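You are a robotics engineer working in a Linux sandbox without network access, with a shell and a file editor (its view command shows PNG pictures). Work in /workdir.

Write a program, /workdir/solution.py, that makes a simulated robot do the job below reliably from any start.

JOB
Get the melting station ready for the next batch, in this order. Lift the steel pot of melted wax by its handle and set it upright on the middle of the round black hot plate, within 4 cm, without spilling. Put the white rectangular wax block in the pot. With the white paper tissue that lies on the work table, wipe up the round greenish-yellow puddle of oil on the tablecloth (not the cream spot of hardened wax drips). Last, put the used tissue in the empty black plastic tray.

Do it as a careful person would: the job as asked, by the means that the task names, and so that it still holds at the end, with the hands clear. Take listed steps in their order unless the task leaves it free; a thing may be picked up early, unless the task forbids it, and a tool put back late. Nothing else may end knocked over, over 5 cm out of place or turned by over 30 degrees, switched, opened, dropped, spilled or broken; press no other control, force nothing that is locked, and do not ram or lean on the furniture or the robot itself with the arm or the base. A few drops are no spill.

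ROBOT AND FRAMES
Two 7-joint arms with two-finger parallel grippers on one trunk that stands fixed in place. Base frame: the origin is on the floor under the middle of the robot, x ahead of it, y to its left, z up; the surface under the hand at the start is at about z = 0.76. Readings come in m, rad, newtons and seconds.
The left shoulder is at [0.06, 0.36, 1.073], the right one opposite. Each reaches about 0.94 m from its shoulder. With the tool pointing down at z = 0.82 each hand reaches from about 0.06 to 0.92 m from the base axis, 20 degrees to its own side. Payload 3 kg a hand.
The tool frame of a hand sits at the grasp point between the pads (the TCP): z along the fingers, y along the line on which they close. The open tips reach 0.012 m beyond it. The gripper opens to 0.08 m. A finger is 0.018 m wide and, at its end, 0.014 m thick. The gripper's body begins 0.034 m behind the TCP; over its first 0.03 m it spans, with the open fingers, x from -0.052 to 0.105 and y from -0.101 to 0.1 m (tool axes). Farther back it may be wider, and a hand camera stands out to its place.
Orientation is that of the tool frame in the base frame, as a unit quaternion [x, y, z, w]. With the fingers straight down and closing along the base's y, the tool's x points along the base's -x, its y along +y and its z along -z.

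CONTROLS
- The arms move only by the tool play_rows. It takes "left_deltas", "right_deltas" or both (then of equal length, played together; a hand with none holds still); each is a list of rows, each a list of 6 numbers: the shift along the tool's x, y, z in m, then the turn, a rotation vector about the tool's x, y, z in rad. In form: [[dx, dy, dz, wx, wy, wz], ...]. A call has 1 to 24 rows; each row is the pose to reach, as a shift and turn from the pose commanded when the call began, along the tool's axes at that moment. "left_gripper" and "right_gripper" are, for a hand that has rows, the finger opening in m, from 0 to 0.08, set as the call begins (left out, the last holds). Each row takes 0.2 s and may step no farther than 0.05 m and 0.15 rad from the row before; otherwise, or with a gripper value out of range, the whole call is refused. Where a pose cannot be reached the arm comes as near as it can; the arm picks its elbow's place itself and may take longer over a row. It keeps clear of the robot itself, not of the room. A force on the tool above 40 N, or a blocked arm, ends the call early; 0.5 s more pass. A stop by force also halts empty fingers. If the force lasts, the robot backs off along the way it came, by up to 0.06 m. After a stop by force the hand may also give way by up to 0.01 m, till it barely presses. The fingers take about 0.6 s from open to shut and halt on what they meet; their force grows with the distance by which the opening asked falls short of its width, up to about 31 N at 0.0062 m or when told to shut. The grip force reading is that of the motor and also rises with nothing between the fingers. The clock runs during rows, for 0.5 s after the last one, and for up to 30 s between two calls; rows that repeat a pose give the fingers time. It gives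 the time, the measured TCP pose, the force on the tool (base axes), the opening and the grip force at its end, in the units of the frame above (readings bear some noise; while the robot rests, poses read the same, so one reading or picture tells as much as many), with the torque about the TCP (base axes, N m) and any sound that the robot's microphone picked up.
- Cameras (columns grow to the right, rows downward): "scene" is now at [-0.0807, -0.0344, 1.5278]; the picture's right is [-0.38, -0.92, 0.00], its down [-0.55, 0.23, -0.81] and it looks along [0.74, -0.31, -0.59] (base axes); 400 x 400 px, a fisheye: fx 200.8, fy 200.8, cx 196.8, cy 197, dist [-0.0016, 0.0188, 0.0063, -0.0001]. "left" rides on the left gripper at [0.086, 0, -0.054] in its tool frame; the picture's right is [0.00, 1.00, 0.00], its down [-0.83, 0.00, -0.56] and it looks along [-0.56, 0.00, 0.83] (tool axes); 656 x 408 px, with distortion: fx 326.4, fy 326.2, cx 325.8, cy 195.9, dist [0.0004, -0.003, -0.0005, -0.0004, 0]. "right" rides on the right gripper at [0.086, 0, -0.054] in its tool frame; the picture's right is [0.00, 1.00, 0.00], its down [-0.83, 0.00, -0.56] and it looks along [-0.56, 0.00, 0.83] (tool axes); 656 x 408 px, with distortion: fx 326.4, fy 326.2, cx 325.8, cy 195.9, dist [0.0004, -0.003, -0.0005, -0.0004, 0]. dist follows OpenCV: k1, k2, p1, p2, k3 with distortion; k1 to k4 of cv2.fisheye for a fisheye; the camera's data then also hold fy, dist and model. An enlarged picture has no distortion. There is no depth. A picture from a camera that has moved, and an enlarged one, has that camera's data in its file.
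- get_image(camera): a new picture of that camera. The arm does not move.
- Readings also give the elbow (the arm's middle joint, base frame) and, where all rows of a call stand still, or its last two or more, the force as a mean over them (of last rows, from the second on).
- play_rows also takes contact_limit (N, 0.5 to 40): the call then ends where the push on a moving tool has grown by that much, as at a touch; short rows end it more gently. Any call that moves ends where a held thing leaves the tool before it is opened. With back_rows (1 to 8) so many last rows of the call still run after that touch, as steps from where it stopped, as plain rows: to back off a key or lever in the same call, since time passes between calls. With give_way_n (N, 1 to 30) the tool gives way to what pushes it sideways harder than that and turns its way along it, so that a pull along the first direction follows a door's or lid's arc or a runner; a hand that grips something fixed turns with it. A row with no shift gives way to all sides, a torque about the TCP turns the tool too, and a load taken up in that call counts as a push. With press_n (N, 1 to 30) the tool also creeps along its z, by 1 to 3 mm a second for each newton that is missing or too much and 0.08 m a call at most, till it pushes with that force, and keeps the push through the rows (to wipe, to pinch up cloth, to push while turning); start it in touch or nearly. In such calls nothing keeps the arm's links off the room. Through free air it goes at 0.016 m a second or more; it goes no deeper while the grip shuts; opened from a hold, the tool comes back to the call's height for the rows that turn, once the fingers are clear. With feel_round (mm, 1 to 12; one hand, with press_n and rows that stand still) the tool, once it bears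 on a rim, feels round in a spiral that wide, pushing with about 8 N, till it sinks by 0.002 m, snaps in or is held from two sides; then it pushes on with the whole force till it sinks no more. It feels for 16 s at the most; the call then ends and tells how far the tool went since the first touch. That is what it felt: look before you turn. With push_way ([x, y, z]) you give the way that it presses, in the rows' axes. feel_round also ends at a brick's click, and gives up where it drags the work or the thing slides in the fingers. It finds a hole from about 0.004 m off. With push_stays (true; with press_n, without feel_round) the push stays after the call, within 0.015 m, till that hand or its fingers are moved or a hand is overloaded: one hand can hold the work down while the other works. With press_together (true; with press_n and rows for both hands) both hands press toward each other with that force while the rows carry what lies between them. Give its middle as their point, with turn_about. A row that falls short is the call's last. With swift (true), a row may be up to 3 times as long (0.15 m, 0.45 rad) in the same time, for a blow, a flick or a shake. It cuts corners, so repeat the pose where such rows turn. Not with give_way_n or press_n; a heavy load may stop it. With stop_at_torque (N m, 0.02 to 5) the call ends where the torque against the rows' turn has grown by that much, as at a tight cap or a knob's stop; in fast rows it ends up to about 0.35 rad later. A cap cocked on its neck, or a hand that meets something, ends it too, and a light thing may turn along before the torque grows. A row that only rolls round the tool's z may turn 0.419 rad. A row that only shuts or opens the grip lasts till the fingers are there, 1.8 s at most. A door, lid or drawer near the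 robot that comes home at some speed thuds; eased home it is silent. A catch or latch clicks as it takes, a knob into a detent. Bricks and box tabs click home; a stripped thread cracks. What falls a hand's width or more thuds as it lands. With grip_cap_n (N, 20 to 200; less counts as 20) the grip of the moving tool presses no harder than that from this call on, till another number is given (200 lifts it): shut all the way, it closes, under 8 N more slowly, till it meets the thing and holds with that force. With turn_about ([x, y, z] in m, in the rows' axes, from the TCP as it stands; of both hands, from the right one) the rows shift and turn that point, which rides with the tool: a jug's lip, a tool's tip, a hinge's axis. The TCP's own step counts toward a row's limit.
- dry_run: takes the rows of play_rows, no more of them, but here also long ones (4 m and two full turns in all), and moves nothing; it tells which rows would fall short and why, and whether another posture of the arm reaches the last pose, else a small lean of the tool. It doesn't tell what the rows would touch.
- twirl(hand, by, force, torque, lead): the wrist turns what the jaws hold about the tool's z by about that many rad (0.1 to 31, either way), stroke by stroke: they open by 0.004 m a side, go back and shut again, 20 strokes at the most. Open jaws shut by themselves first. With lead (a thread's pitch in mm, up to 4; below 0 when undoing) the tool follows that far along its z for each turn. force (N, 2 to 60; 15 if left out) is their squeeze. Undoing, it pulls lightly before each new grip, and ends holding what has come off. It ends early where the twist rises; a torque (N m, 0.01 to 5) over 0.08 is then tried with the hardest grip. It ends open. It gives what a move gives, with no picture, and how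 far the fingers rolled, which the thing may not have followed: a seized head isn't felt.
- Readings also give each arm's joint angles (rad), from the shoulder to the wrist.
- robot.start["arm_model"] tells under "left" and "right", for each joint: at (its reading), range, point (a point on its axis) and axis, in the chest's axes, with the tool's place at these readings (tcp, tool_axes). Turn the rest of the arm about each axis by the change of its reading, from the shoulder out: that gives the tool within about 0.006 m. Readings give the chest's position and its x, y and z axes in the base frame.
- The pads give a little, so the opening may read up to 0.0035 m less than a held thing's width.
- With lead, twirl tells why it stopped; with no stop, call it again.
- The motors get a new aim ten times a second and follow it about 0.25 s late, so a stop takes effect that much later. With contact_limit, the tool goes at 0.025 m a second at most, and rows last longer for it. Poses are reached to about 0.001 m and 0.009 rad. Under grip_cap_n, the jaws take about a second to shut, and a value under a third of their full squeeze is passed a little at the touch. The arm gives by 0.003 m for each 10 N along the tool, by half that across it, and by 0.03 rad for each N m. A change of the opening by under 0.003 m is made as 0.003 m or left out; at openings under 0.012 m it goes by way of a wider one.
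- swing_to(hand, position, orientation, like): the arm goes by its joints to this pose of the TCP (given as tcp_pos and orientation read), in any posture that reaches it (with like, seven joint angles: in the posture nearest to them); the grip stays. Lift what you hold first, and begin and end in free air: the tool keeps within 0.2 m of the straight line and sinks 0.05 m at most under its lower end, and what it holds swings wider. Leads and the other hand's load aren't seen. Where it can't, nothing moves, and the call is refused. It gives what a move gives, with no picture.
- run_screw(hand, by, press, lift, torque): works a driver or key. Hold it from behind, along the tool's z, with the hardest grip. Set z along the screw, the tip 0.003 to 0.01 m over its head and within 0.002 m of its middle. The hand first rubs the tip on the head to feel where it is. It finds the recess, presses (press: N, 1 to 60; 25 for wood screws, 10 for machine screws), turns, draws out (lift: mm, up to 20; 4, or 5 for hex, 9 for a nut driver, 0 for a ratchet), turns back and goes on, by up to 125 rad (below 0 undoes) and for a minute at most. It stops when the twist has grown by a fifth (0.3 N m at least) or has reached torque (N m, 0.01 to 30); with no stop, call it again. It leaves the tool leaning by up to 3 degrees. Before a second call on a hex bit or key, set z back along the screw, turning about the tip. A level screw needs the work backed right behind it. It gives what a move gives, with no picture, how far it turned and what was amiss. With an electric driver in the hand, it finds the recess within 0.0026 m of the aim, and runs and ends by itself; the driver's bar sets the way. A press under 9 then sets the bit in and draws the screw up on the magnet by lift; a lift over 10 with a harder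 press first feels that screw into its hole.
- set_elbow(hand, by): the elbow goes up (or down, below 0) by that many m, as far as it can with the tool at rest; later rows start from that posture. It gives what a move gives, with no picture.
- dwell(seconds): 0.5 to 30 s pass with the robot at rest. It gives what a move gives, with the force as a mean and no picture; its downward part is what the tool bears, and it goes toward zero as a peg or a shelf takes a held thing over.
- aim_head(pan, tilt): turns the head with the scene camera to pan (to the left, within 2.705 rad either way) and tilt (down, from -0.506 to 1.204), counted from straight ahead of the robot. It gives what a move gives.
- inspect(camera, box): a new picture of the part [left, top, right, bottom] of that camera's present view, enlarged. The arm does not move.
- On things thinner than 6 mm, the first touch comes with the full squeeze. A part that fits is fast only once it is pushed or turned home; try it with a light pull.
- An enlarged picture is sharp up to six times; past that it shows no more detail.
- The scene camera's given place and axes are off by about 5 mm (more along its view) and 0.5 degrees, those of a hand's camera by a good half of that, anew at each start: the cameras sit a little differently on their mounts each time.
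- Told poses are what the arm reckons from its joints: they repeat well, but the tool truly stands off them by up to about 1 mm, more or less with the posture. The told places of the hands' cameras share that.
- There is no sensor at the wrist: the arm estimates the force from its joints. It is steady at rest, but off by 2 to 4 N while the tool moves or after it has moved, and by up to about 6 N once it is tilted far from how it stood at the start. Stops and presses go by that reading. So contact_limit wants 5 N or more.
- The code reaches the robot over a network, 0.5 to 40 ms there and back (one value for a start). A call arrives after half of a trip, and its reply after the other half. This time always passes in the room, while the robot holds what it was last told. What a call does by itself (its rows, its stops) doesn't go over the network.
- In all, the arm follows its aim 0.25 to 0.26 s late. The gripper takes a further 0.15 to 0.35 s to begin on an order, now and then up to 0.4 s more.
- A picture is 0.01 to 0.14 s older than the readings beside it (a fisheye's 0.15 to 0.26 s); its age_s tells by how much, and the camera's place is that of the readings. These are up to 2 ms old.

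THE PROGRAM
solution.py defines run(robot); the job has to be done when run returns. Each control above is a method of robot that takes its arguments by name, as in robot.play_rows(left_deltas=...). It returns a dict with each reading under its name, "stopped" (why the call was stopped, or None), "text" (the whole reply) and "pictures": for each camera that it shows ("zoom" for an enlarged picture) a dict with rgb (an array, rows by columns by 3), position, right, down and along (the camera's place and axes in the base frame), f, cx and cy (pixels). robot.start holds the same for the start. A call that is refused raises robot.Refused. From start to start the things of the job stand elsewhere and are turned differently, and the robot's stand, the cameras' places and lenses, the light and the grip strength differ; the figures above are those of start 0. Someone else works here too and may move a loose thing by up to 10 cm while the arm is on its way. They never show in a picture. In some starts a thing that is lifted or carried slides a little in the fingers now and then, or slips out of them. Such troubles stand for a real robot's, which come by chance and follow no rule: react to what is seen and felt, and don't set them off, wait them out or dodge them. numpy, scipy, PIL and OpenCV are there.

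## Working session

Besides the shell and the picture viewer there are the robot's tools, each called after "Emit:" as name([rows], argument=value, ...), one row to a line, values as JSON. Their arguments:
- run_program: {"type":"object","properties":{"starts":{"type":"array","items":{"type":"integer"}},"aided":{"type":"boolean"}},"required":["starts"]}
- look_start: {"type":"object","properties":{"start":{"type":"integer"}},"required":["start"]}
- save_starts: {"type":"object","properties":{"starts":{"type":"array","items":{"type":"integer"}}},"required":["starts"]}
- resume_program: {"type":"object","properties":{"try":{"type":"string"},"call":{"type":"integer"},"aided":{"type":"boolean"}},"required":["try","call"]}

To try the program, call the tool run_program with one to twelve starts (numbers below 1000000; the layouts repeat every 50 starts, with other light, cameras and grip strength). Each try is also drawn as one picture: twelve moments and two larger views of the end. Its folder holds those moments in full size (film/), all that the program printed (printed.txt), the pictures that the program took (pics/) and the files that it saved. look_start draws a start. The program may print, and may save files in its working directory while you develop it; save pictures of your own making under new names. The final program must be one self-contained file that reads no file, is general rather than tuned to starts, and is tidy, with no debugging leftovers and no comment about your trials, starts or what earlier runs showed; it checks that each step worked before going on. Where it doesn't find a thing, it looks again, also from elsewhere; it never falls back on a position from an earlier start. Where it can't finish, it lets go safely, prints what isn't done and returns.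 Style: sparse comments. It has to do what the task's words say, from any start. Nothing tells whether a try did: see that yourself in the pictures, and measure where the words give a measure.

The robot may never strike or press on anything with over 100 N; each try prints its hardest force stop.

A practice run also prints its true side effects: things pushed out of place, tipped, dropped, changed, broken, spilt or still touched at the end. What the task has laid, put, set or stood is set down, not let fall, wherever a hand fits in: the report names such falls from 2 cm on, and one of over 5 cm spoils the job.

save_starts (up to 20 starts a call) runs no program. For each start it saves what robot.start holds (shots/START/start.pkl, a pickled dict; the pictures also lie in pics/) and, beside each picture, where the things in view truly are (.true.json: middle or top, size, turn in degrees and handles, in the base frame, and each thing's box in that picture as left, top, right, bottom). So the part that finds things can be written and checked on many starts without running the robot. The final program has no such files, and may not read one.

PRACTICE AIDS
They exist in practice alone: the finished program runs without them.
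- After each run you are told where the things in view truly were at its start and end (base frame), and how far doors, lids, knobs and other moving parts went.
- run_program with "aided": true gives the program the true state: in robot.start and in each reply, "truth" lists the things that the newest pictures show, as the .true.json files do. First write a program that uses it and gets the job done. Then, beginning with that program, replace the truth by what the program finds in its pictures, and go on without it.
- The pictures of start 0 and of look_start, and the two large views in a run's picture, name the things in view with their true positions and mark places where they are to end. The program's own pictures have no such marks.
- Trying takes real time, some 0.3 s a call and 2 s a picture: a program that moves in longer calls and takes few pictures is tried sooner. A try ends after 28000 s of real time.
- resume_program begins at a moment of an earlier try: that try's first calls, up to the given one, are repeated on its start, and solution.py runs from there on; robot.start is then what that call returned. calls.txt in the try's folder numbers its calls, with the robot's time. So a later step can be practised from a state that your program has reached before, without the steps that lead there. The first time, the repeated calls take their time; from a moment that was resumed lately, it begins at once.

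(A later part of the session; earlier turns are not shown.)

Emit:
run_program(starts=[71,62,74])

```text
start 71: the program ran to its end; ended at 293 s after 170 calls; force stops 0; side effects: wax block was let fall 2 cm into its place; picture: runs/018_start71/film.png
truly, at the start (base frame, m): melting pot middle [0.58, 0.04, 0.792], turned -90.0 degrees; hot plate top [0.88, 0.16, 0.832], turned -90.0 degrees; wax block middle [0.423, -0.072, 0.769], turned -136.0 degrees; paper tissue middle [0.731, -0.163, 0.767], its own corners [[0.735, -0.114, 0.766], [0.731, -0.114, 0.766], [0.731, -0.114, 0.767], [0.735, -0.114, 0.767]], 29% lying open; black plastic tray middle [0.452, -0.446, 0.772], turned -132.0 degrees; power strip switch middle [0.669, 0.313, 0.79], turned to 12.0 degrees (shut -12.0, open 12.0); hot plate cord middle [0.688, 0.257, 0.749]; hot plate plug middle [0.75, 0.313, 0.79], turned -90.0 degrees; power strip middle [0.713, 0.313, 0.774], turned -90.0 degrees; plastic beaker middle [0.818, -0.005, 0.816], turned -132.0 degrees; heat dial middle [0.836, 0.1, 0.782], turned to 0.0 degrees (shut 0.0, open 180.0); empty tealight tin middle [0.813, 0.352, 0.847], turned -74.0 degrees; empty tealight tin middle [0.825, 0.356, 0.868], turned -93.0 degrees; empty tealight tin middle [0.851, 0.345, 0.872], turned -80.0 degrees; hot plate middle [0.88, 0.16, 0.796], turned -90.0 degrees; empty tealight tin middle [0.8, 0.396, 0.855], turned -90.0 degrees
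truly, at the end (base frame, m): melting pot middle [0.834, 0.152, 0.864], turned -79.0 degrees; paper tissue middle [0.46, -0.451, 0.767], its own corners [[0.486, -0.467, 0.767], [0.477, -0.45, 0.764], [0.46, -0.434, 0.764], [0.468, -0.426, 0.764]], 13% lying open; black plastic tray middle [0.452, -0.446, 0.772], turned -132.0 degrees; empty tealight tin middle [0.799, 0.428, 0.87], turned -107.0 degrees; power strip middle [0.713, 0.313, 0.774], turned -90.0 degrees; hot plate plug middle [0.75, 0.313, 0.79], turned -90.0 degrees; hot plate cord middle [0.688, 0.257, 0.749]; empty tealight tin middle [0.851, 0.345, 0.872], turned -80.0 degrees; empty tealight tin middle [0.836, 0.402, 0.86], turned 172.0 degrees; empty tealight tin middle [0.879, 0.365, 0.878], turned -76.0 degrees
truly, parts that move: power strip switch turns from -12 (shut) to 12 (open) degrees: 12 at the start, 12 to 12 on the way, 12 at the end; heat dial turns from 0 (shut) to 180 (open) degrees: 0 at the start, 0 to 0 on the way, 0 at the end

start 62: the program ran to its end; ended at 280 s after 152 calls; force stops 0; side effects: none; picture: runs/018_start62/film.png
truly, at the start (base frame, m): melting pot middle [0.437, 0.043, 0.792], turned -88.0 degrees; hot plate top [0.78, 0.16, 0.832], turned -90.0 degrees; wax block middle [0.3, -0.114, 0.769], turned -127.0 degrees; paper tissue middle [0.631, -0.163, 0.767], its own corners [[0.635, -0.114, 0.766], [0.631, -0.114, 0.766], [0.631, -0.114, 0.767], [0.635, -0.114, 0.767]], 29% lying open; black plastic tray middle [0.514, -0.403, 0.772], turned -74.0 degrees; plastic beaker middle [0.718, -0.005, 0.816], turned -132.0 degrees; heat dial middle [0.736, 0.1, 0.782], turned to 0.0 degrees (shut 0.0, open 180.0); hot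 plate middle [0.78, 0.16, 0.796], turned -90.0 degrees; power strip switch middle [0.569, 0.313, 0.79], turned to 12.0 degrees (shut -12.0, open 12.0); empty tealight tin middle [0.751, 0.345, 0.872], turned -80.0 degrees; hot plate plug middle [0.65, 0.313, 0.79], turned -90.0 degrees; empty tealight tin middle [0.725, 0.356, 0.868], turned -93.0 degrees; empty tealight tin middle [0.713, 0.352, 0.847], turned -74.0 degrees; hot plate cord middle [0.588, 0.257, 0.749]; wood slice coaster middle [0.714, -0.001, 0.765], turned -50.0 degrees; power strip middle [0.613, 0.313, 0.774], turned -90.0 degrees
truly, at the end (base frame, m): melting pot middle [0.736, 0.146, 0.864], turned -77.0 degrees; paper tissue middle [0.528, -0.394, 0.767], its own corners [[0.538, -0.373, 0.764], [0.533, -0.389, 0.764], [0.524, -0.397, 0.764], [0.514, -0.37, 0.764]], 11% lying open; black plastic tray middle [0.514, -0.403, 0.772], turned -74.0 degrees; empty tealight tin middle [0.751, 0.345, 0.872], turned -80.0 degrees; hot plate plug middle [0.65, 0.313, 0.79], turned -90.0 degrees; power strip middle [0.613, 0.313, 0.774], turned -90.0 degrees; empty tealight tin middle [0.779, 0.365, 0.878], turned -76.0 degrees; empty tealight tin middle [0.771, 0.417, 0.873], turned -89.0 degrees; hot plate cord middle [0.588, 0.257, 0.749]; small colander basket middle [0.756, 0.391, 0.84], turned -90.0 degrees; large colander basket middle [0.773, 0.381, 0.823], turned -90.0 degrees; fringed coaster middle [0.668, -0.384, 0.762], turned -90.0 degrees; glass votive candle middle [0.767, -0.537, 0.786], turned -82.0 degrees; empty tealight tin middle [0.822, 0.323, 0.813], turned -90.0 degrees; glass votive candle middle [0.774, -0.484, 0.786], turned -56.0 degrees
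truly, parts that move: heat dial turns from 0 (shut) to 180 (open) degrees: 0 at the start, 0 to 0 on the way, 0 at the end; power strip switch turns from -12 (shut) to 12 (open) degrees: 12 at the start, 12 to 12 on the way, 12 at the end

start 74: the program ran to its end; ended at 343 s after 182 calls; force stops 0; side effects: tissue was laid on the spill, not wiped over it; picture: runs/018_start74/film.png
truly, at the start (base frame, m): melting pot middle [0.579, 0.15, 0.792], turned -91.0 degrees; hot plate top [0.88, 0.26, 0.832], turned -90.0 degrees; wax block middle [0.654, 0.028, 0.769], turned 83.0 degrees; paper tissue middle [0.731, -0.064, 0.767], its own corners [[0.735, -0.014, 0.766], [0.731, -0.014, 0.766], [0.731, -0.014, 0.767], [0.735, -0.015, 0.767]], 29% lying open; black plastic tray middle [0.564, -0.306, 0.772], turned 34.0 degrees; power strip switch middle [0.669, 0.412, 0.79], turned to 12.0 degrees (shut -12.0, open 12.0); hot plate cord middle [0.688, 0.357, 0.749]; power strip middle [0.713, 0.413, 0.774], turned -90.0 degrees; hot plate plug middle [0.75, 0.413, 0.79], turned -90.0 degrees; fringed coaster middle [0.768, -0.284, 0.762], turned -90.0 degrees; empty tealight tin middle [0.825, 0.456, 0.868], turned -93.0 degrees
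truly, at the end (base frame, m): melting pot middle [0.831, 0.248, 0.864], turned -77.0 degrees; paper tissue middle [0.549, -0.318, 0.768], its own corners [[0.57, -0.285, 0.766], [0.566, -0.285, 0.766], [0.561, -0.283, 0.766], [0.568, -0.285, 0.766]], 21% lying open; black plastic tray middle [0.564, -0.306, 0.772], turned 34.0 degrees; power strip middle [0.713, 0.413, 0.774], turned -90.0 degrees; hot plate cord middle [0.688, 0.357, 0.749]
truly, parts that move: power strip switch turns from -12 (shut) to 12 (open) degrees: 12 at the start, 12 to 12 on the way, 12 at the end; heat dial turns from 0 (shut) to 180 (open) degrees: 0 at the start, 0 to 0 on the way, 0 at the end
A film of oil is left on about 18 square cm of the cloth.
```

```bash
cd /workdir; ls runs | tail -20; cat runs/018_start74/log.txt; cat runs/018_start74/printed.txt
```

```text
013_start64
013_start75
014_start50
014_start51
014_start57
014_start62
014_start66
014_start69
014_start73
014_start76
014_start77
014_start79
015_start50
015_start71
016_start50
016_start71
017_start50
018_start62
018_start71
018_start74
wide left hot plate None {disc=0.6833}
wide left hot plate None {disc=0.6505}
wide left hot plate None {disc=0.5406}
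wide left hot plate None {disc=0.4931}
wide left hot plate None {disc=0.6223}
wide left hot plate ((0.8761 0.2579) 0. 1.3867) {disc=1.3867}
close left hot plate ((0.8766 0.2593) 0. 1.4648) {disc=1.4648}
wide left pot ((0.6245 0.1486) -0.0185 1.5825) {wax=0.8245 disc=2.1148 second=0.4559}
close left pot ((0.6221 0.148) -0.011 1.0485) {wax=0.8346 disc=2.7274 second=0.523}
hover pot ((0.6235 0.1482) -0.0072 2.1055) {wax=0.8279 disc=1.4707 second=0.9033}
watch ((0.8766 0.2548) 0. 0.8903)
in hand 0.07 (0.1068 0.0001) {wax=0.6992 disc=1.1496}
take pot 0.0318 42.7
watch ((0.8758 0.2537) 0. 1.0721)
in hand 0.0316 (0.1076 0.0001) {wax=0.6977 disc=1.1144}
close left pot on the hot plate ((0.8759 0.2545) 0. 2.4223) {wax=0.8298 disc=2.4223}
wide left wax block ((0.65 0.0258) 1.4248 1.0517) {w0.036=1.0517}
close left wax block ((0.6507 0.0261) 1.44 1.434) {w0.036=1.434}
hover wax block ((0.6553 0.0241) 1.446 1.3687) {w0.036=1.3687}
take wax block 0.0352 79.
close left pot on the hot plate ((0.8771 0.2536) 0. 2.3497) {wax=0.8315 disc=2.3497}
lay (0.8684 0.2545 0.8684) -3.2416 0.08
laid (0.8683 0.2551 0.8688) 0.0352 (-0.8 -1.4 1.3)
close left pot on the hot plate ((0.876 0.2581) 0. 2.1325) {wax=0.6098 disc=2.1325}
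block in pot True {wax=0.6098 disc=2.1325 pale=1719}
wide right oil puddle None {area=2976}
  elbow right (-0.0398 -0.445 1.3721)
wide right oil puddle ((0.6799 -0.6192) 0. 1.3653) {area=2868}
  elbow right (0.1518 -0.5299 1.336)
close right oil puddle ((0.6803 -0.6137) 0. 1.6667) {area=1137}
oil ((340 (0.66 -0.5953)) (1147 (0.6802 -0.6136)) (112 (0.7022 -0.6247))) 0
wide right tray None {w0.085=0.5683}
  elbow right (-0.0339 -0.5 1.353)
wide right tray ((0.5632 -0.3048) 0.5929 1.5121) {w0.085=1.5121}
close right tray ((0.5621 -0.3044) 0.5929 1.1407) {w0.085=1.1407}
wide right tissue ((0.7284 -0.064) 1.079 1.4286) {w0.043=1.4286}
close right tissue ((0.7294 -0.064) 1.0877 1.4539) {w0.043=1.4539}
hover tissue ((0.7315 -0.0649) 1.0772 1.4352) {w0.043=1.4352}
  ended right 137.1 (0.7296 -0.0632 0.7749) (0.7294 -0.064 0.768) stopped in row 9 (right hand): the force on the tool changed by as much as was asked; the commanded pose now lies on the row's lin ()
touch (0.7296 -0.0632 0.7749) (1.2 -1.1 1.4)
take tissue 0.0027 143.9
stroke (0.7258 -0.6378) (0.6232 -0.5855) 0.0027 157.4
stroke (0.7262 -0.6211) (0.6304 -0.5723) 0.0027 163.6
stroke (0.7082 -0.6468) (0.6377 -0.6108) 0.0027 168.9
oil ((1500 (0.674 -0.6074)) (126 (0.7037 -0.6273))) 0
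stroke (0.7301 -0.6372) (0.61 -0.576) 0.0027 180.1
stroke (0.7165 -0.6134) (0.6156 -0.562) 0.0027 186.4
stroke (0.722 -0.6493) (0.6227 -0.5987) 0.0027 192.8
oil ((192 (0.6597 -0.6018)) (81 (0.6646 -0.5876)) (1038 (0.6824 -0.6165)) (114 (0.7038 -0.6272))) 0
stroke (0.7279 -0.6405) (0.625 -0.5881) 0.0027 203.8
stroke (0.7181 -0.6183) (0.6323 -0.5746) 0.0027 209.6
stroke (0.7092 -0.6489) (0.6394 -0.6134) 0.0027 214.8
oil ((1331 (0.6778 -0.6108)) (64 (0.6663 -0.6343)) (119 (0.7039 -0.6276))) 0
stroke (0.7283 -0.6407) (0.6246 -0.5878) 0.0027 226.1
stroke (0.7182 -0.618) (0.632 -0.5741) 0.0027 231.8
stroke (0.7097 -0.649) (0.6387 -0.6128) 0.0027 237.4
oil ((332 (0.6605 -0.5966)) (967 (0.682 -0.6145)) (127 (0.7024 -0.6273))) 0
stroke (0.7275 -0.6374) (0.6245 -0.585) 0.0027 248.3
stroke (0.7155 -0.6155) (0.6313 -0.5725) 0.0027 253.8
stroke (0.7199 -0.6485) (0.6249 -0.6001) 0.0027 260.
oil ((332 (0.6609 -0.5968)) (1136 (0.6852 -0.6163))) 0
stroke (0.7289 -0.6377) (0.6255 -0.585) 0.0027 271.1
stroke (0.7165 -0.6155) (0.6322 -0.5726) 0.0027 276.5
stroke (0.721 -0.6492) (0.6257 -0.6006) 0.0027 282.7
oil ((1581 (0.6735 -0.6063)) (54 (0.6664 -0.6338)) (119 (0.703 -0.6267))) 0
close right tray ((0.5623 -0.3053) 0.5959 1.1593) {w0.085=1.1593}
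tray (0.5618 -0.3059 0.784)
close right tray ((0.5621 -0.3048) 0.5914 0.9784) {w0.085=0.9784}
wide right tray None {w0.085=0.4937}
wide right tray ((0.5632 -0.3058) 0.5929 1.2377) {w0.085=1.2377}
close right tray ((0.5623 -0.3047) 0.5914 0.8746) {w0.085=0.8746}
wide right tray None {w0.085=0.7231}
wide right tray None {w0.085=0.7516}
wide right tray None {w0.085=0.7532}
wide right tray None {w0.085=0.6818}
wide left tray None {w0.085=0.4235}
wide left tray ((0.5559 -0.3031) 0.6034 1.3041) {w0.085=1.3041}
close left tray ((0.5598 -0.3065) 0.5884 1.4207) {w0.085=1.4207}
tissue in tray True {w0.085=1.4207 wad=(2847 0.2302)}
A film of oil is left on about 18 square cm of the cloth.
```

```bash
cd /workdir; cat src/a_head.py src/b_view.py src/c_see.py
```

```text
"""Pot onto the hot plate, wax block into the pot, oil wiped up, tissue into the tray."""
from collections import namedtuple

import cv2
import numpy as np
from scipy import ndimage
from scipy.spatial.transform import Rotation

TABLE = 0.76
CRUISE = TABLE + 0.19
UP = np.array([0.0, 0.0, 1.0])
PARK = {'left': (0.5, 0.32, 1.12), 'right': (0.48, -0.55, 1.12)}
LOOKOUTS = {'left': [(0.72, 0.12), (0.47, -0.05), (0.6, -0.2), (0.4, -0.22), (0.45, 0.2), (0.85, 0.2)],
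            'right': [(0.58, -0.2), (0.52, -0.4), (0.7, -0.42), (0.4, -0.28), (0.72, -0.02), (0.45, 0.0)]}

# The hand, in its tool frame.
DOWN = np.diag([-1.0, 1.0, -1.0])
CAMERA, CAMERA_SLANT = np.array([0.086, 0.0, -0.054]), 0.595
TIPS = 0.012
FINGER = [[(-0.002, 0.014), (0.016, 0.014), (0.016, -0.008), (-0.002, -0.008)],
          [(0.003, -0.008), (0.016, 0.002), (0.046, -0.036), (0.022, -0.036)]]
HELD_TISSUE = [(x, y, z) for x in (-0.03, 0.03) for y in (-0.055, 0.055) for z in (0.0, 0.04)]

# The things: length, width and height; the pot's heights count from its foot.
PLATE_TOP, PLATE_RADIUS = TABLE + 0.072, 0.045
POT_RIM, POT_WAX, POT_HANDLE, POT_RADIUS = 0.064, 0.016, 0.0575, 0.059
BLOCK, BLOCK_ON_SIDE = (0.050, 0.036, 0.018), (0.050, 0.018, 0.036)
TISSUE = (0.094, 0.043, 0.007)
TRAY = (0.200, 0.085, 0.024)

# Held at this distance from its middle and with this lean, the pot stays level: the handle's end bears on the hand.
POT_GRIP, POT_LEAN, POT_HEADING = 0.105, 0.62, 0.2

Spot = namedtuple('Spot', 'xy angle score size', defaults=[0.0, 1.0, None])  # a score of 1 or more is sure
LIKELY = 0.78


def unit(angle):
    return np.array([np.cos(angle), np.sin(angle)])


def at(xy, z):
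    xy = np.asarray(xy, float)
    return np.concatenate([xy, np.broadcast_to(z, xy.shape[:-1])[..., None]], -1)


def turned(points, angle):
    c, s = np.cos(angle), np.sin(angle)
    x, y = points[..., 0], points[..., 1]
    return np.stack([c * x - s * y, s * x + c * y], -1)


def wrap(angle, period=2 * np.pi):
    return (angle + period / 2) % period - period / 2


def gap(a, b):
    return float(np.linalg.norm(np.asarray(a) - np.asarray(b)))


def ramp(value, zero, one):
    return np.clip((value - zero) / (one - zero), 0, 1)


def lattice(*axes):
    return np.stack(np.meshgrid(*axes, indexing='ij'), -1)


class View:
    """A hand camera's picture, less what the given solids (each a list of corners) hide."""

    def __init__(self, picture, solids, white=None):
        self.rgb = np.asarray(picture['rgb'], np.float32)
        self.eye = np.array(picture['position'], float)
        self.axes = np.array([picture[k] for k in ('right', 'down', 'along')], float)
        self.focal = np.array([picture['f'], picture.get('fy', picture['f'])])
        self.middle = np.array([picture['cx'], picture['cy']])
        self.dist = picture.get('dist', [0.0] * 5)
        self.clear = np.ones(self.rgb.shape[:2], np.uint8)
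        for corners in solids:
            cv2.fillConvexPoly(self.clear, cv2.convexHull(self.pixels(corners).astype(np.int32)), 0)
        self.white = self.cloth_colour() if white is None else white

    def cloth_colour(self):
        colours = cv2.GaussianBlur(self.rgb, (0, 0), 1.5)[self.clear > 0]
        unclipped = colours[colours.max(1) < 250]
        level = unclipped.mean(1)
        return np.median(unclipped[level >= np.percentile(level, 75)], 0)

    def pixels(self, points):
        local = (points - self.eye) @ self.axes.T
        ab = local[..., :2] / np.maximum(local[..., 2:], 1e-3)
        a, b = ab[..., 0], ab[..., 1]
        k1, k2, p1, p2, k3 = self.dist
        r2 = np.minimum(a * a + b * b, 2.0)
        bent = ab * (1 + r2 * (k1 + r2 * (k2 + r2 * k3)))[..., None]
        skew = np.stack([2 * p1 * a * b + p2 * (r2 + 2 * a * a), p1 * (r2 + 2 * b * b) + 2 * p2 * a * b], -1)
        return self.middle + self.focal * (bent + skew * (r2 < 2.0)[..., None])


class Plan:
    """A view redrawn as a map of the level plane at height z, in log colours against the cloth's."""

    def __init__(self, view, centre, half, z, cell):
        n = int(np.ceil(half / cell))
        steps = np.arange(-n, n + 1) * cell
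        self.cell, self.xy = cell, np.asarray(centre) + lattice(steps, steps)
        uv = view.pixels(at(self.xy, z)).astype(np.float32)
        blur = max(0.3, 0.4 * cell * view.focal[0] / (view.eye[2] - z))
        rgb = cv2.remap(cv2.GaussianBlur(view.rgb, (0, 0), blur), uv, None, cv2.INTER_LINEAR,
                        borderMode=cv2.BORDER_REPLICATE)
        self.seen = cv2.remap(view.clear, uv, None, cv2.INTER_NEAREST) > 0
        red, green, blue = np.moveaxis(np.log((rgb + 6) / (view.white + 6)), -1, 0)
        self.light = (red + green + blue) / 3
        self.warm = red - blue
        self.green = green - (red + blue) / 2 - 0.25 * self.warm  # shadows leave this unchanged

    def smooth(self, field, sigma):
        return ndimage.gaussian_filter(field, sigma / self.cell)

    def slope(self, field, sigma):
        """The gradient per millimetre, as x + iy."""
        dx, dy = np.gradient(self.smooth(field, sigma), self.cell * 1000)
        return (dx + 1j * dy) * ndimage.binary_erosion(self.seen, iterations=2)

    def grain(self, sigma, faint):
        """Edge strength from 0 to 1, with twice the angle of the edge's normal as its phase."""
        slopes = self.slope(self.light, sigma), 2 * self.slope(self.green, 1.5 * sigma)
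        square = self.smooth(sum(s * s for s in slopes), sigma)
        power = self.smooth(sum(abs(s) ** 2 for s in slopes), sigma)
        return square / (power + faint * np.sqrt(power) + 1e-9)

    def take(self, field, xy):
        index = np.moveaxis((xy - self.xy[0, 0]) / self.cell, -1, 0)
        return ndimage.map_coordinates(field, index, order=1)

    def sweep(self, field, points):
        """The field's mean over the points, for every place of their origin."""
        index = np.round(points.reshape(-1, 2) / self.cell).astype(int)
        n = abs(index).max()
        kernel = np.zeros((2 * n + 1, 2 * n + 1), np.float32)
        np.add.at(kernel, tuple((index + n).T), 1 / len(index))
        return cv2.filter2D(field.astype(np.float32), -1, kernel, borderType=cv2.BORDER_CONSTANT)

    def best(self, score, centre, reach):
        score = np.where(np.linalg.norm(self.xy - centre, axis=-1) <= reach, score, -1)
        index = np.unravel_index(score.argmax(), score.shape)
        return float(score[index]), self.xy[index]


def polish(score, xy, angle, shift, turn):
    """Climbs to the best of score(xy, angle) on ever finer grids."""
    moves = lattice(*[np.linspace(-1, 1, 5)] * 3).reshape(-1, 3)
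    for scale in (1, 0.5, 0.25, 0.1):
        places = xy + moves[:, None, :2] * shift * scale
        angles = angle + moves[:, 2:] * turn * scale
        scores = score(places, angles)
        xy, angle = places[scores.argmax(), 0], angles[scores.argmax(), 0]
    return xy, float(angle)


def ring(radius, count=60):
    return radius * unit(np.arange(count) * 2 * np.pi / count).T


def patch(length, width, step):
    return lattice(*[np.linspace(-s / 2, s / 2, max(2, int(s / step))) for s in (length, width)]).reshape(-1, 2)


def fit_rectangle(view, centre, reach, size, fill, sure):
    """The top of a box of this size on the table: the clearest outline that is filled as fill(plan) asks."""
    length, width, height = size
    t = np.linspace(-0.42, 0.42, 15)
    sides = np.array([np.c_[t * length, t * 0 + k * width / 2] for k in (-1, 1)] +
                     [np.c_[t * 0 + k * length / 2, t * width] for k in (-1, 1)])
    phases = np.array([-1, -1, 1, 1])
    inside = patch(length - 0.012, width - 0.012, 0.004)
    sigma = max(0.001, width / 40)

    plan = Plan(view, centre, reach + 0.6 * length, TABLE + height, max(0.002, width / 25))
    grain, filled = plan.grain(sigma + 0.0005, 0.012), fill(plan) * plan.seen
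    found = []
    for angle in np.arange(0, np.pi, np.pi / 36):
        across = (grain * np.exp(-2j * angle)).real
        edges = np.array([plan.sweep(across * k, turned(side, angle)) for side, k in zip(sides, phases)])
        score = (2 * edges.mean(0) + edges.min(0)) / 3 * plan.sweep(filled, turned(inside, angle))
        found.append((*plan.best(score, centre, reach), angle))
    score, xy, angle = max(found, key=lambda f: f[0])
    DEBUG[f'w{width}'] = score / sure
    if score < LIKELY * sure:
        return None

    plan = Plan(view, xy, length, TABLE + height, 0.001)
    grain = plan.grain(sigma, 0.08)

    def outline(places, angles):
        edges = plan.take(grain, places + turned(sides.reshape(-1, 2), angles))
        return ((edges * np.exp(-2j * angles)).real * np.repeat(phases, len(t))).mean(1)

    return Spot(*polish(outline, xy, angle, 0.003, 0.06), score / sure, size)


def plain(plan):
    return ramp(abs(plan.slope(plan.light, 0.001)), 0.05, 0.02)


def see_block(view, centre, reach, z):
    def fill(plan):
        green = plan.smooth(plan.green, 0.002)
        return (plain(plan) * ramp(green, 0.008, 0.022) * ramp(green, 0.075, 0.055) * ramp(plan.light, -1.2, -0.9)
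                * ramp(plan.warm + 0.35 * np.minimum(plan.light, 0), 0.14, 0.08))
    return (fit_rectangle(view, centre, reach, BLOCK, fill, 0.45)
            or fit_rectangle(view, centre, reach, BLOCK_ON_SIDE, fill, 0.5))


def see_tissue(view, centre, reach, z):
    def fill(plan):
        return plain(plan) * ramp(abs(plan.smooth(plan.green, 0.002)), 0.04, 0.02) * ramp(plan.light, -0.9, -0.6)
    return fit_rectangle(view, centre, reach, TISSUE, fill, 0.42)


def see_tray(view, centre, reach, z):
    return fit_rectangle(view, centre, reach, TRAY, lambda plan: ramp(plan.light, -0.45, -0.8), 0.5)


def fit_dark_disc(plan, centre, reach, radius, fill, sure):
    """Where a circle of this radius best runs from dark inside to bright outside."""
    slope = plan.slope(plan.light, 0.0012)
    slope /= abs(slope) + 0.08
    outward = ring(1.0)
    rises = (ndimage.shift(slope.real * x + slope.imag * y, -np.round(np.array([x, y]) * radius / plan.cell), order=0)
             for x, y in outward)
    score, xy = plan.best(fill * sum(rises) / len(outward), centre, reach)
    DEBUG['disc'] = score / sure

    def rim(places, angles):
        return (plan.take(slope, places + radius * outward) * (outward @ [1, -1j])).real.mean(1)

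    return Spot(*polish(rim, xy, 0.0, 0.002, 0.0), score / sure) if score > LIKELY * sure else None


def see_plate(view, centre, reach, z):
    plan = Plan(view, centre, reach + 0.06, z, 0.0015)
    black = ramp(plan.light, -0.4, -0.7) * ramp(abs(plan.smooth(plan.warm, 0.003)), 0.4, 0.25) * plan.seen
    return fit_dark_disc(plan, centre, reach, PLATE_RADIUS, plan.sweep(black, patch(0.055, 0.055, 0.004)), 0.46)


def see_bowl(view, centre, reach, z):
    """The middle of the pot's rim: found by the wax, placed by the rim."""
    plan = Plan(view, centre, reach + 0.05, z - POT_RIM + POT_WAX, 0.002)
    wax = (plan.smooth(plan.warm, 0.002) > 0.45) & (plan.smooth(plan.green, 0.002) > 0.06) & plan.seen
    share, xy = plan.best(plan.smooth(wax.astype(float), 0.025), centre, reach)
    DEBUG['wax'] = share
    return fit_dark_disc(Plan(view, xy, 0.11, z, 0.001), xy, 0.035, POT_RADIUS, 1.0, 0.26) if share > 0.25 else None


def see_pot(view, centre, reach, z):
    """The bowl's middle, and the heading that points away from the wire handle."""
    bowl = see_bowl(view, centre, reach, z)
    if bowl is None:
        return None
    low, high = Plan(view, bowl.xy, 0.19, z - POT_RIM + POT_HANDLE, 0.001), Plan(view, bowl.xy, 0.09, z, 0.001)
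    wire_grain, rim_grain, seen = low.grain(0.0007, 0.025), high.grain(0.0007, 0.1), low.seen.astype(float)
    back = np.linspace(0.073, 0.17, 36)
    spread = np.interp(back, [0.07, 0.14], [0.0158, 0.0115])
    wires = np.array([np.c_[-back, k * spread + edge] for k in (-1, 1) for edge in (-0.0017, 0.0017, -0.007, 0.007)])
    round_part = np.concatenate([np.linspace(-1, 1, 20), np.pi + np.linspace(-1, 1, 20)])
    rims = np.concatenate([r * unit(round_part).T for r in (POT_RADIUS, POT_RADIUS + 0.008)])

    def handle(places, angles):
        points = places[:, None] + turned(wires, angles[:, None])
        edges = -(low.take(wire_grain, points) * np.exp(-2j * angles[:, None])).real
        edges = edges.sum(-1) / np.maximum(low.take(seen, points).sum(-1), 14)
        each = edges.reshape(-1, 2, 4) @ [0.5, 0.5, -0.25, -0.25]  # a wire's two edges, and none beside it
        return (each.mean(1) + each.min(1)) / 2

    def whole(places, angles):
        edges = high.take(rim_grain, places + turned(rims, angles)) * np.exp(-2j * (angles + np.tile(round_part, 2)))
        return handle(places, angles) + edges.real.mean(1)

    angles, aside = lattice(np.arange(-1.25, 1.25, 0.012), np.arange(-0.0075, 0.008, 0.0015)).reshape(-1, 2).T
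    places = bowl.xy + aside[:, None] * unit(angles + np.pi / 2).T
    scores = handle(places[:, None], angles[:, None]) / 0.22
    best = scores.argmax()
    DEBUG['second'] = scores[abs(wrap(angles - angles[best])) > 0.15].max()
    if scores[best] < 1:
        return Spot(bowl.xy, 0.0, LIKELY)
    return Spot(*polish(whole, places[best], angles[best], 0.003, 0.03), scores[best])


def block_lies_in(view, bowl):
    plan = Plan(view, bowl, 0.05, PLATE_TOP + 0.022, 0.001)
    pale = plan.seen & (plan.light > -0.9) & (plan.warm < 0.4) & (np.linalg.norm(plan.xy - bowl, axis=-1) < 0.045)
    DEBUG['pale'] = ndimage.binary_opening(pale, iterations=4).sum()
    return ndimage.binary_opening(pale, iterations=4).sum() > 500


def blobs(mask):
    """Each connected part of the mask, as an index."""
    labels, _ = ndimage.label(mask)
    return [tuple(index + side.start for index, side in zip(np.nonzero(labels[box] == i), box))
            for i, box in enumerate(ndimage.find_objects(labels), 1)]


def oil_patches(plan):
    """The yellow-green patches on the cloth, each as its points."""
    green, yellow = plan.smooth(plan.green, 0.0012), plan.smooth(plan.warm + 0.28 * plan.light, 0.0012)
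    oil = (green > 0.014) & (green < 0.11) & (yellow > 0.012) & (plan.warm < 0.55) & (plan.light > -1.2) & plan.seen
    patches = []
    for blob in blobs(ndimage.binary_opening(oil)):
        tint, warm = np.median(green[blob]), np.median(plan.warm[blob])
        if len(blob[0]) >= 12 and warm > 0.04 and tint > max(0.017, 0.18 * warm):  # cream wax is less green
            patches.append(plan.xy[blob])
    return patches


def see_puddle(view, centre, reach, z):
    plan = Plan(view, centre, reach + 0.06, z, 0.001)
    cloth = (plan.seen & (plan.light > -1.0) & (abs(plan.warm + 0.28 * plan.light) < 0.08)).astype(float)
    for points in sorted(oil_patches(plan), key=len, reverse=True):
        xy, area = points.mean(0), len(points) * plan.cell ** 2
        radius = np.linalg.norm(points - xy, axis=1).max()
        around = plan.take(cloth, xy + ring(radius + 0.012)).mean()
        DEBUG.setdefault('area', len(points))
        if 0.0007 < area < 0.012 and area > radius ** 2 and around > 0.6 * LIKELY and gap(xy, centre) < reach:
            return Spot(xy, 0.0, around / 0.6)
    return None


def see_wad(view, centre, reach, z):
    return None


def see_used_tissue(view, centre, reach, z):
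    return see_tissue(view, centre, reach, z) or see_wad(view, centre, reach, z)


def tissue_lies_in(view, tray):
    plan = Plan(view, tray.xy, 0.11, TABLE + 0.012, 0.001)
    floor = (abs(turned(plan.xy - tray.xy, -tray.angle)) < np.array(TRAY[:2]) / 2 - 0.012).all(-1) & plan.seen
    pale = ndimage.binary_opening(floor & (plan.light > np.median(plan.light[floor]) + 0.4), iterations=3)
    outlined = abs(plan.slope(plan.light, 0.001))[pale ^ ndimage.binary_dilation(pale, iterations=2)]
    DEBUG['wad'] = (pale.sum(), outlined.mean() if pale.any() else 0)
    return pale.sum() > 300 and outlined.mean() > 0.06
```

```bash
cd /workdir; cat src/d_arm.py
```

```text
class Setback(Exception):
    """This attempt has failed; another may work."""


class Unfinished(Exception):
    """The job cannot go on."""


Hold = namedtuple('Hold', 'name width origin')


def attitude(turn, lean):
    """Fingers down, turned about the vertical; a lean above 0 raises the camera's side of the hand."""
    return Rotation.from_euler('ZY', [turn, lean]).as_matrix() @ DOWN


class Arm:
    def __init__(self, robot, side):
        self.robot, self.side = robot, side
        self.shoulder = np.add(robot.start['chest position'], robot.start['arm_model'][side]['point'][0])
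        self.outward = -np.pi if side == 'left' else np.pi  # the turn that puts the camera on the far side
        self.partner = self.white = self.hold = None
        self.parked = False
        self.read(robot.start)
        self.settle(0.0)

    def read(self, reply):
        self.pos = np.array(reply[self.side + '_tcp_pos'], float)
        self.axes = Rotation.from_quat(reply[self.side + '_orientation']).as_matrix()
        self.elbow = np.array(reply[self.side + '_elbow'], float)
        self.width = float(reply[self.side + '_width'])
        DEBUG['F'] = reply[self.side + '_contact_force']; DEBUG['t'] = reply['time_s']

    def settle(self, near_turn):
        """Takes the measured pose for the commanded one."""
        self.aim, self.aim_axes = self.pos, self.axes
        self.turn = near_turn + wrap(np.arctan2(-self.axes[0, 1], self.axes[1, 1]) - near_turn)
        self.lean = np.arctan2(self.axes[2, 0], -self.axes[2, 2])

    def play(self, poses, opening=None, may_end=False, **options):
        """Goes through (position, turn, lean) poses. To end early is a setback, unless it may."""
        self.parked = False
        if opening is not None:
            options[self.side + '_gripper'] = float(opening)
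        for first in range(0, len(poses), 24):
            part, back = poses[first:first + 24], self.aim_axes.T
            rows = [[*back @ (p - self.aim), *Rotation.from_matrix(back @ attitude(turn, lean)).as_rotvec()]
                    for p, turn, lean in part]
            reply = self.robot.play_rows(**{self.side + '_deltas': np.array(rows).tolist()}, **options)
            self.read(reply)
            self.aim, self.turn, self.lean = part[-1]
            self.aim_axes = attitude(self.turn, self.lean)
            ended = reply['stopped'] or ('out of reach' if gap(self.pos, self.aim) > 0.01 else '')
            if ended:
                log('  ended', self.side, DEBUG['t'], self.pos, self.aim, ended[:130], [l[:200] for l in reply['text'].splitlines() if 'short' in l])
                self.settle(part[len(part) // 2][1])
            if self.hold and ('left the tool' in ended or self.width < 0.3 * self.hold.width):
                name, self.hold = self.hold.name, None
                raise Setback(f'the {name} slipped out')
            if ended and not may_end:
                raise Setback(f'the {self.side} arm did not get there ({ended})')
            if ended:
                break

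    def move(self, position, turn=None, lean=None, step=0.045, ease=False, **options):
        start = np.array([*self.aim, self.turn, self.lean])
        end = np.array([*position, self.turn if turn is None else turn, self.lean if lean is None else lean])
        rows = max(gap(start[:3], end[:3]) / step, gap(start[3:], end[3:]) / (3 * step), 1)
        share = np.linspace(0, 1, int(np.ceil(rows * (1.6 if ease else 1))) + 1)[1:]
        if ease:
            share = (1 - np.cos(np.pi * share)) / 2
        self.play([(p[:3], p[3], p[4]) for p in start + share[:, None] * (end - start)], **options)

    def lower(self, z, limit, step=0.01):
        """Goes down to z or to a touch, and tells how far above z it ended."""
        self.move(at(self.aim[:2], z), step=step, may_end=True, contact_limit=limit)
        return self.pos[2] - z

    def rise(self, z=CRUISE, **options):
        if self.aim[2] < z - 0.002:
            self.move(at(self.aim[:2], z), **options)

    def grip(self, opening):
        self.play([(self.aim, self.turn, self.lean)] * 4, opening, may_end=True)

    def take(self, name, least, most):
        self.grip(0.0)
        log('take', name, self.width, DEBUG['t'])
        if not least < self.width < most:
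            raise Setback(f'the fingers missed the {name}')
        self.hold = Hold(name, self.width, (self.aim, self.turn, self.lean))

    def let_go(self, play=0.025):
        self.hold = None
        self.grip(min(self.width + play, 0.08))
        self.move(self.aim + 0.05 * UP, step=0.02, may_end=True)
        self.move(at(self.aim[:2], max(self.aim[2], CRUISE)), opening=0.08, may_end=True)

    def put_back(self):
        """Sets what is held down where it came from, and lifts the open hand clear."""
        try:
            if self.hold:
                position, turn, lean = self.hold.origin
                self.travel(position + 0.03 * UP, turn, lean, step=0.015, ease=True)
                self.lower(position[2], 8)
        except Setback:
            self.move(at(self.aim[:2], self.hold.origin[0][2] if self.hold else self.aim[2]), may_end=True,
                      contact_limit=6)
        self.let_go()

    def travel(self, position, turn, lean, alone=True, **options):
        """Up, across above everything on the table, and down."""
        if alone:
            self.partner.park()
        if self.hold:
            options.setdefault('step', 0.035)
        self.rise(**options)
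        self.move(at(position[:2], max(position[2], CRUISE)), turn, lean, **options)
        self.lift_elbow()
        if position[2] < CRUISE:
            self.move(position, **options)

    def lift_elbow(self):
        """Keeps the elbow from straying sideways, toward the wall or the trunk."""
        wrist = (self.pos - 0.2 * self.axes[:, 2] - self.shoulder)[:2]
        if abs(turned(self.elbow[:2] - self.shoulder[:2], -np.arctan2(wrist[1], wrist[0]))[1]) > 0.09:
            log('  elbow', self.side, self.elbow)
            self.read(self.robot.set_elbow(hand=self.side, by=0.3))

    def park(self):
        if not self.parked:
            self.travel(np.array(PARK[self.side]), 0.85 * self.outward, 0.0, alone=False, may_end=True)
            self.parked = True

    def holds_tissue(self):
        return self.hold is not None and self.hold.name == 'tissue'

    def view(self):
        solids = [[(x, side * (self.width / 2 + y), z) for y, z in part for x in (-0.011, 0.011)]
                  for side in (-1, 1) for part in FINGER] + [HELD_TISSUE] * self.holds_tissue()
        picture = self.robot.get_image(camera=self.side)['pictures'][self.side]
        view = View(picture, [self.pos + np.array(corners) @ self.axes.T for corners in solids], self.white)
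        self.white = view.white
        return view

    def look(self, xy, z, height, turn=None, lean=None, alone=True):
        """Views the point from this height above it, in the part of the picture that the hand leaves free."""
        slant = CAMERA_SLANT - (0.32 if self.holds_tissue() else 0.13)
        turn = self.outward if turn is None else turn
        if lean is None:
            lean = np.interp(gap(xy, self.shoulder[:2]), [0.3, 0.5], [0.0, slant])
        axes = attitude(turn, lean)
        sight = axes @ [-np.sin(slant), 0, np.cos(slant)]
        self.travel(at(xy, z) + sight * height / sight[2] - axes @ CAMERA, turn, lean, alone, may_end=True)
        return self.view()

    def turns(self, angle):
        """The turns within the wrist's range that put the tool's x along this line, the most outward first."""
        turns = [t for t in wrap(angle, np.pi) + np.pi * np.arange(-2, 3) if abs(t - 0.5 * self.outward) < 2.1]
        return sorted(turns, key=lambda t: abs(t - self.outward))

    def lean_to_reach(self, position, turn):
        """The least lean that brings the wrist within the arm's length, or None."""
        for lean in sorted(np.arange(-16, 17) * 0.02, key=abs):
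            tool = attitude(turn, lean)[:, 2]
            flange = position - 0.207 * tool - self.shoulder
            aside = flange - tool * (flange @ tool)
            if np.linalg.norm(flange - 0.088 * aside / np.linalg.norm(aside)) < 0.713:
                return float(lean)
        return None

    def stances(self, position, angle):
        """The (turn, lean) pairs that reach the position with the tool's x along this line, upright ones first."""
        pairs = [(turn, self.lean_to_reach(position, turn)) for turn in self.turns(angle)]
        return sorted([pair for pair in pairs if pair[1] is not None], key=lambda pair: abs(pair[1]))
```

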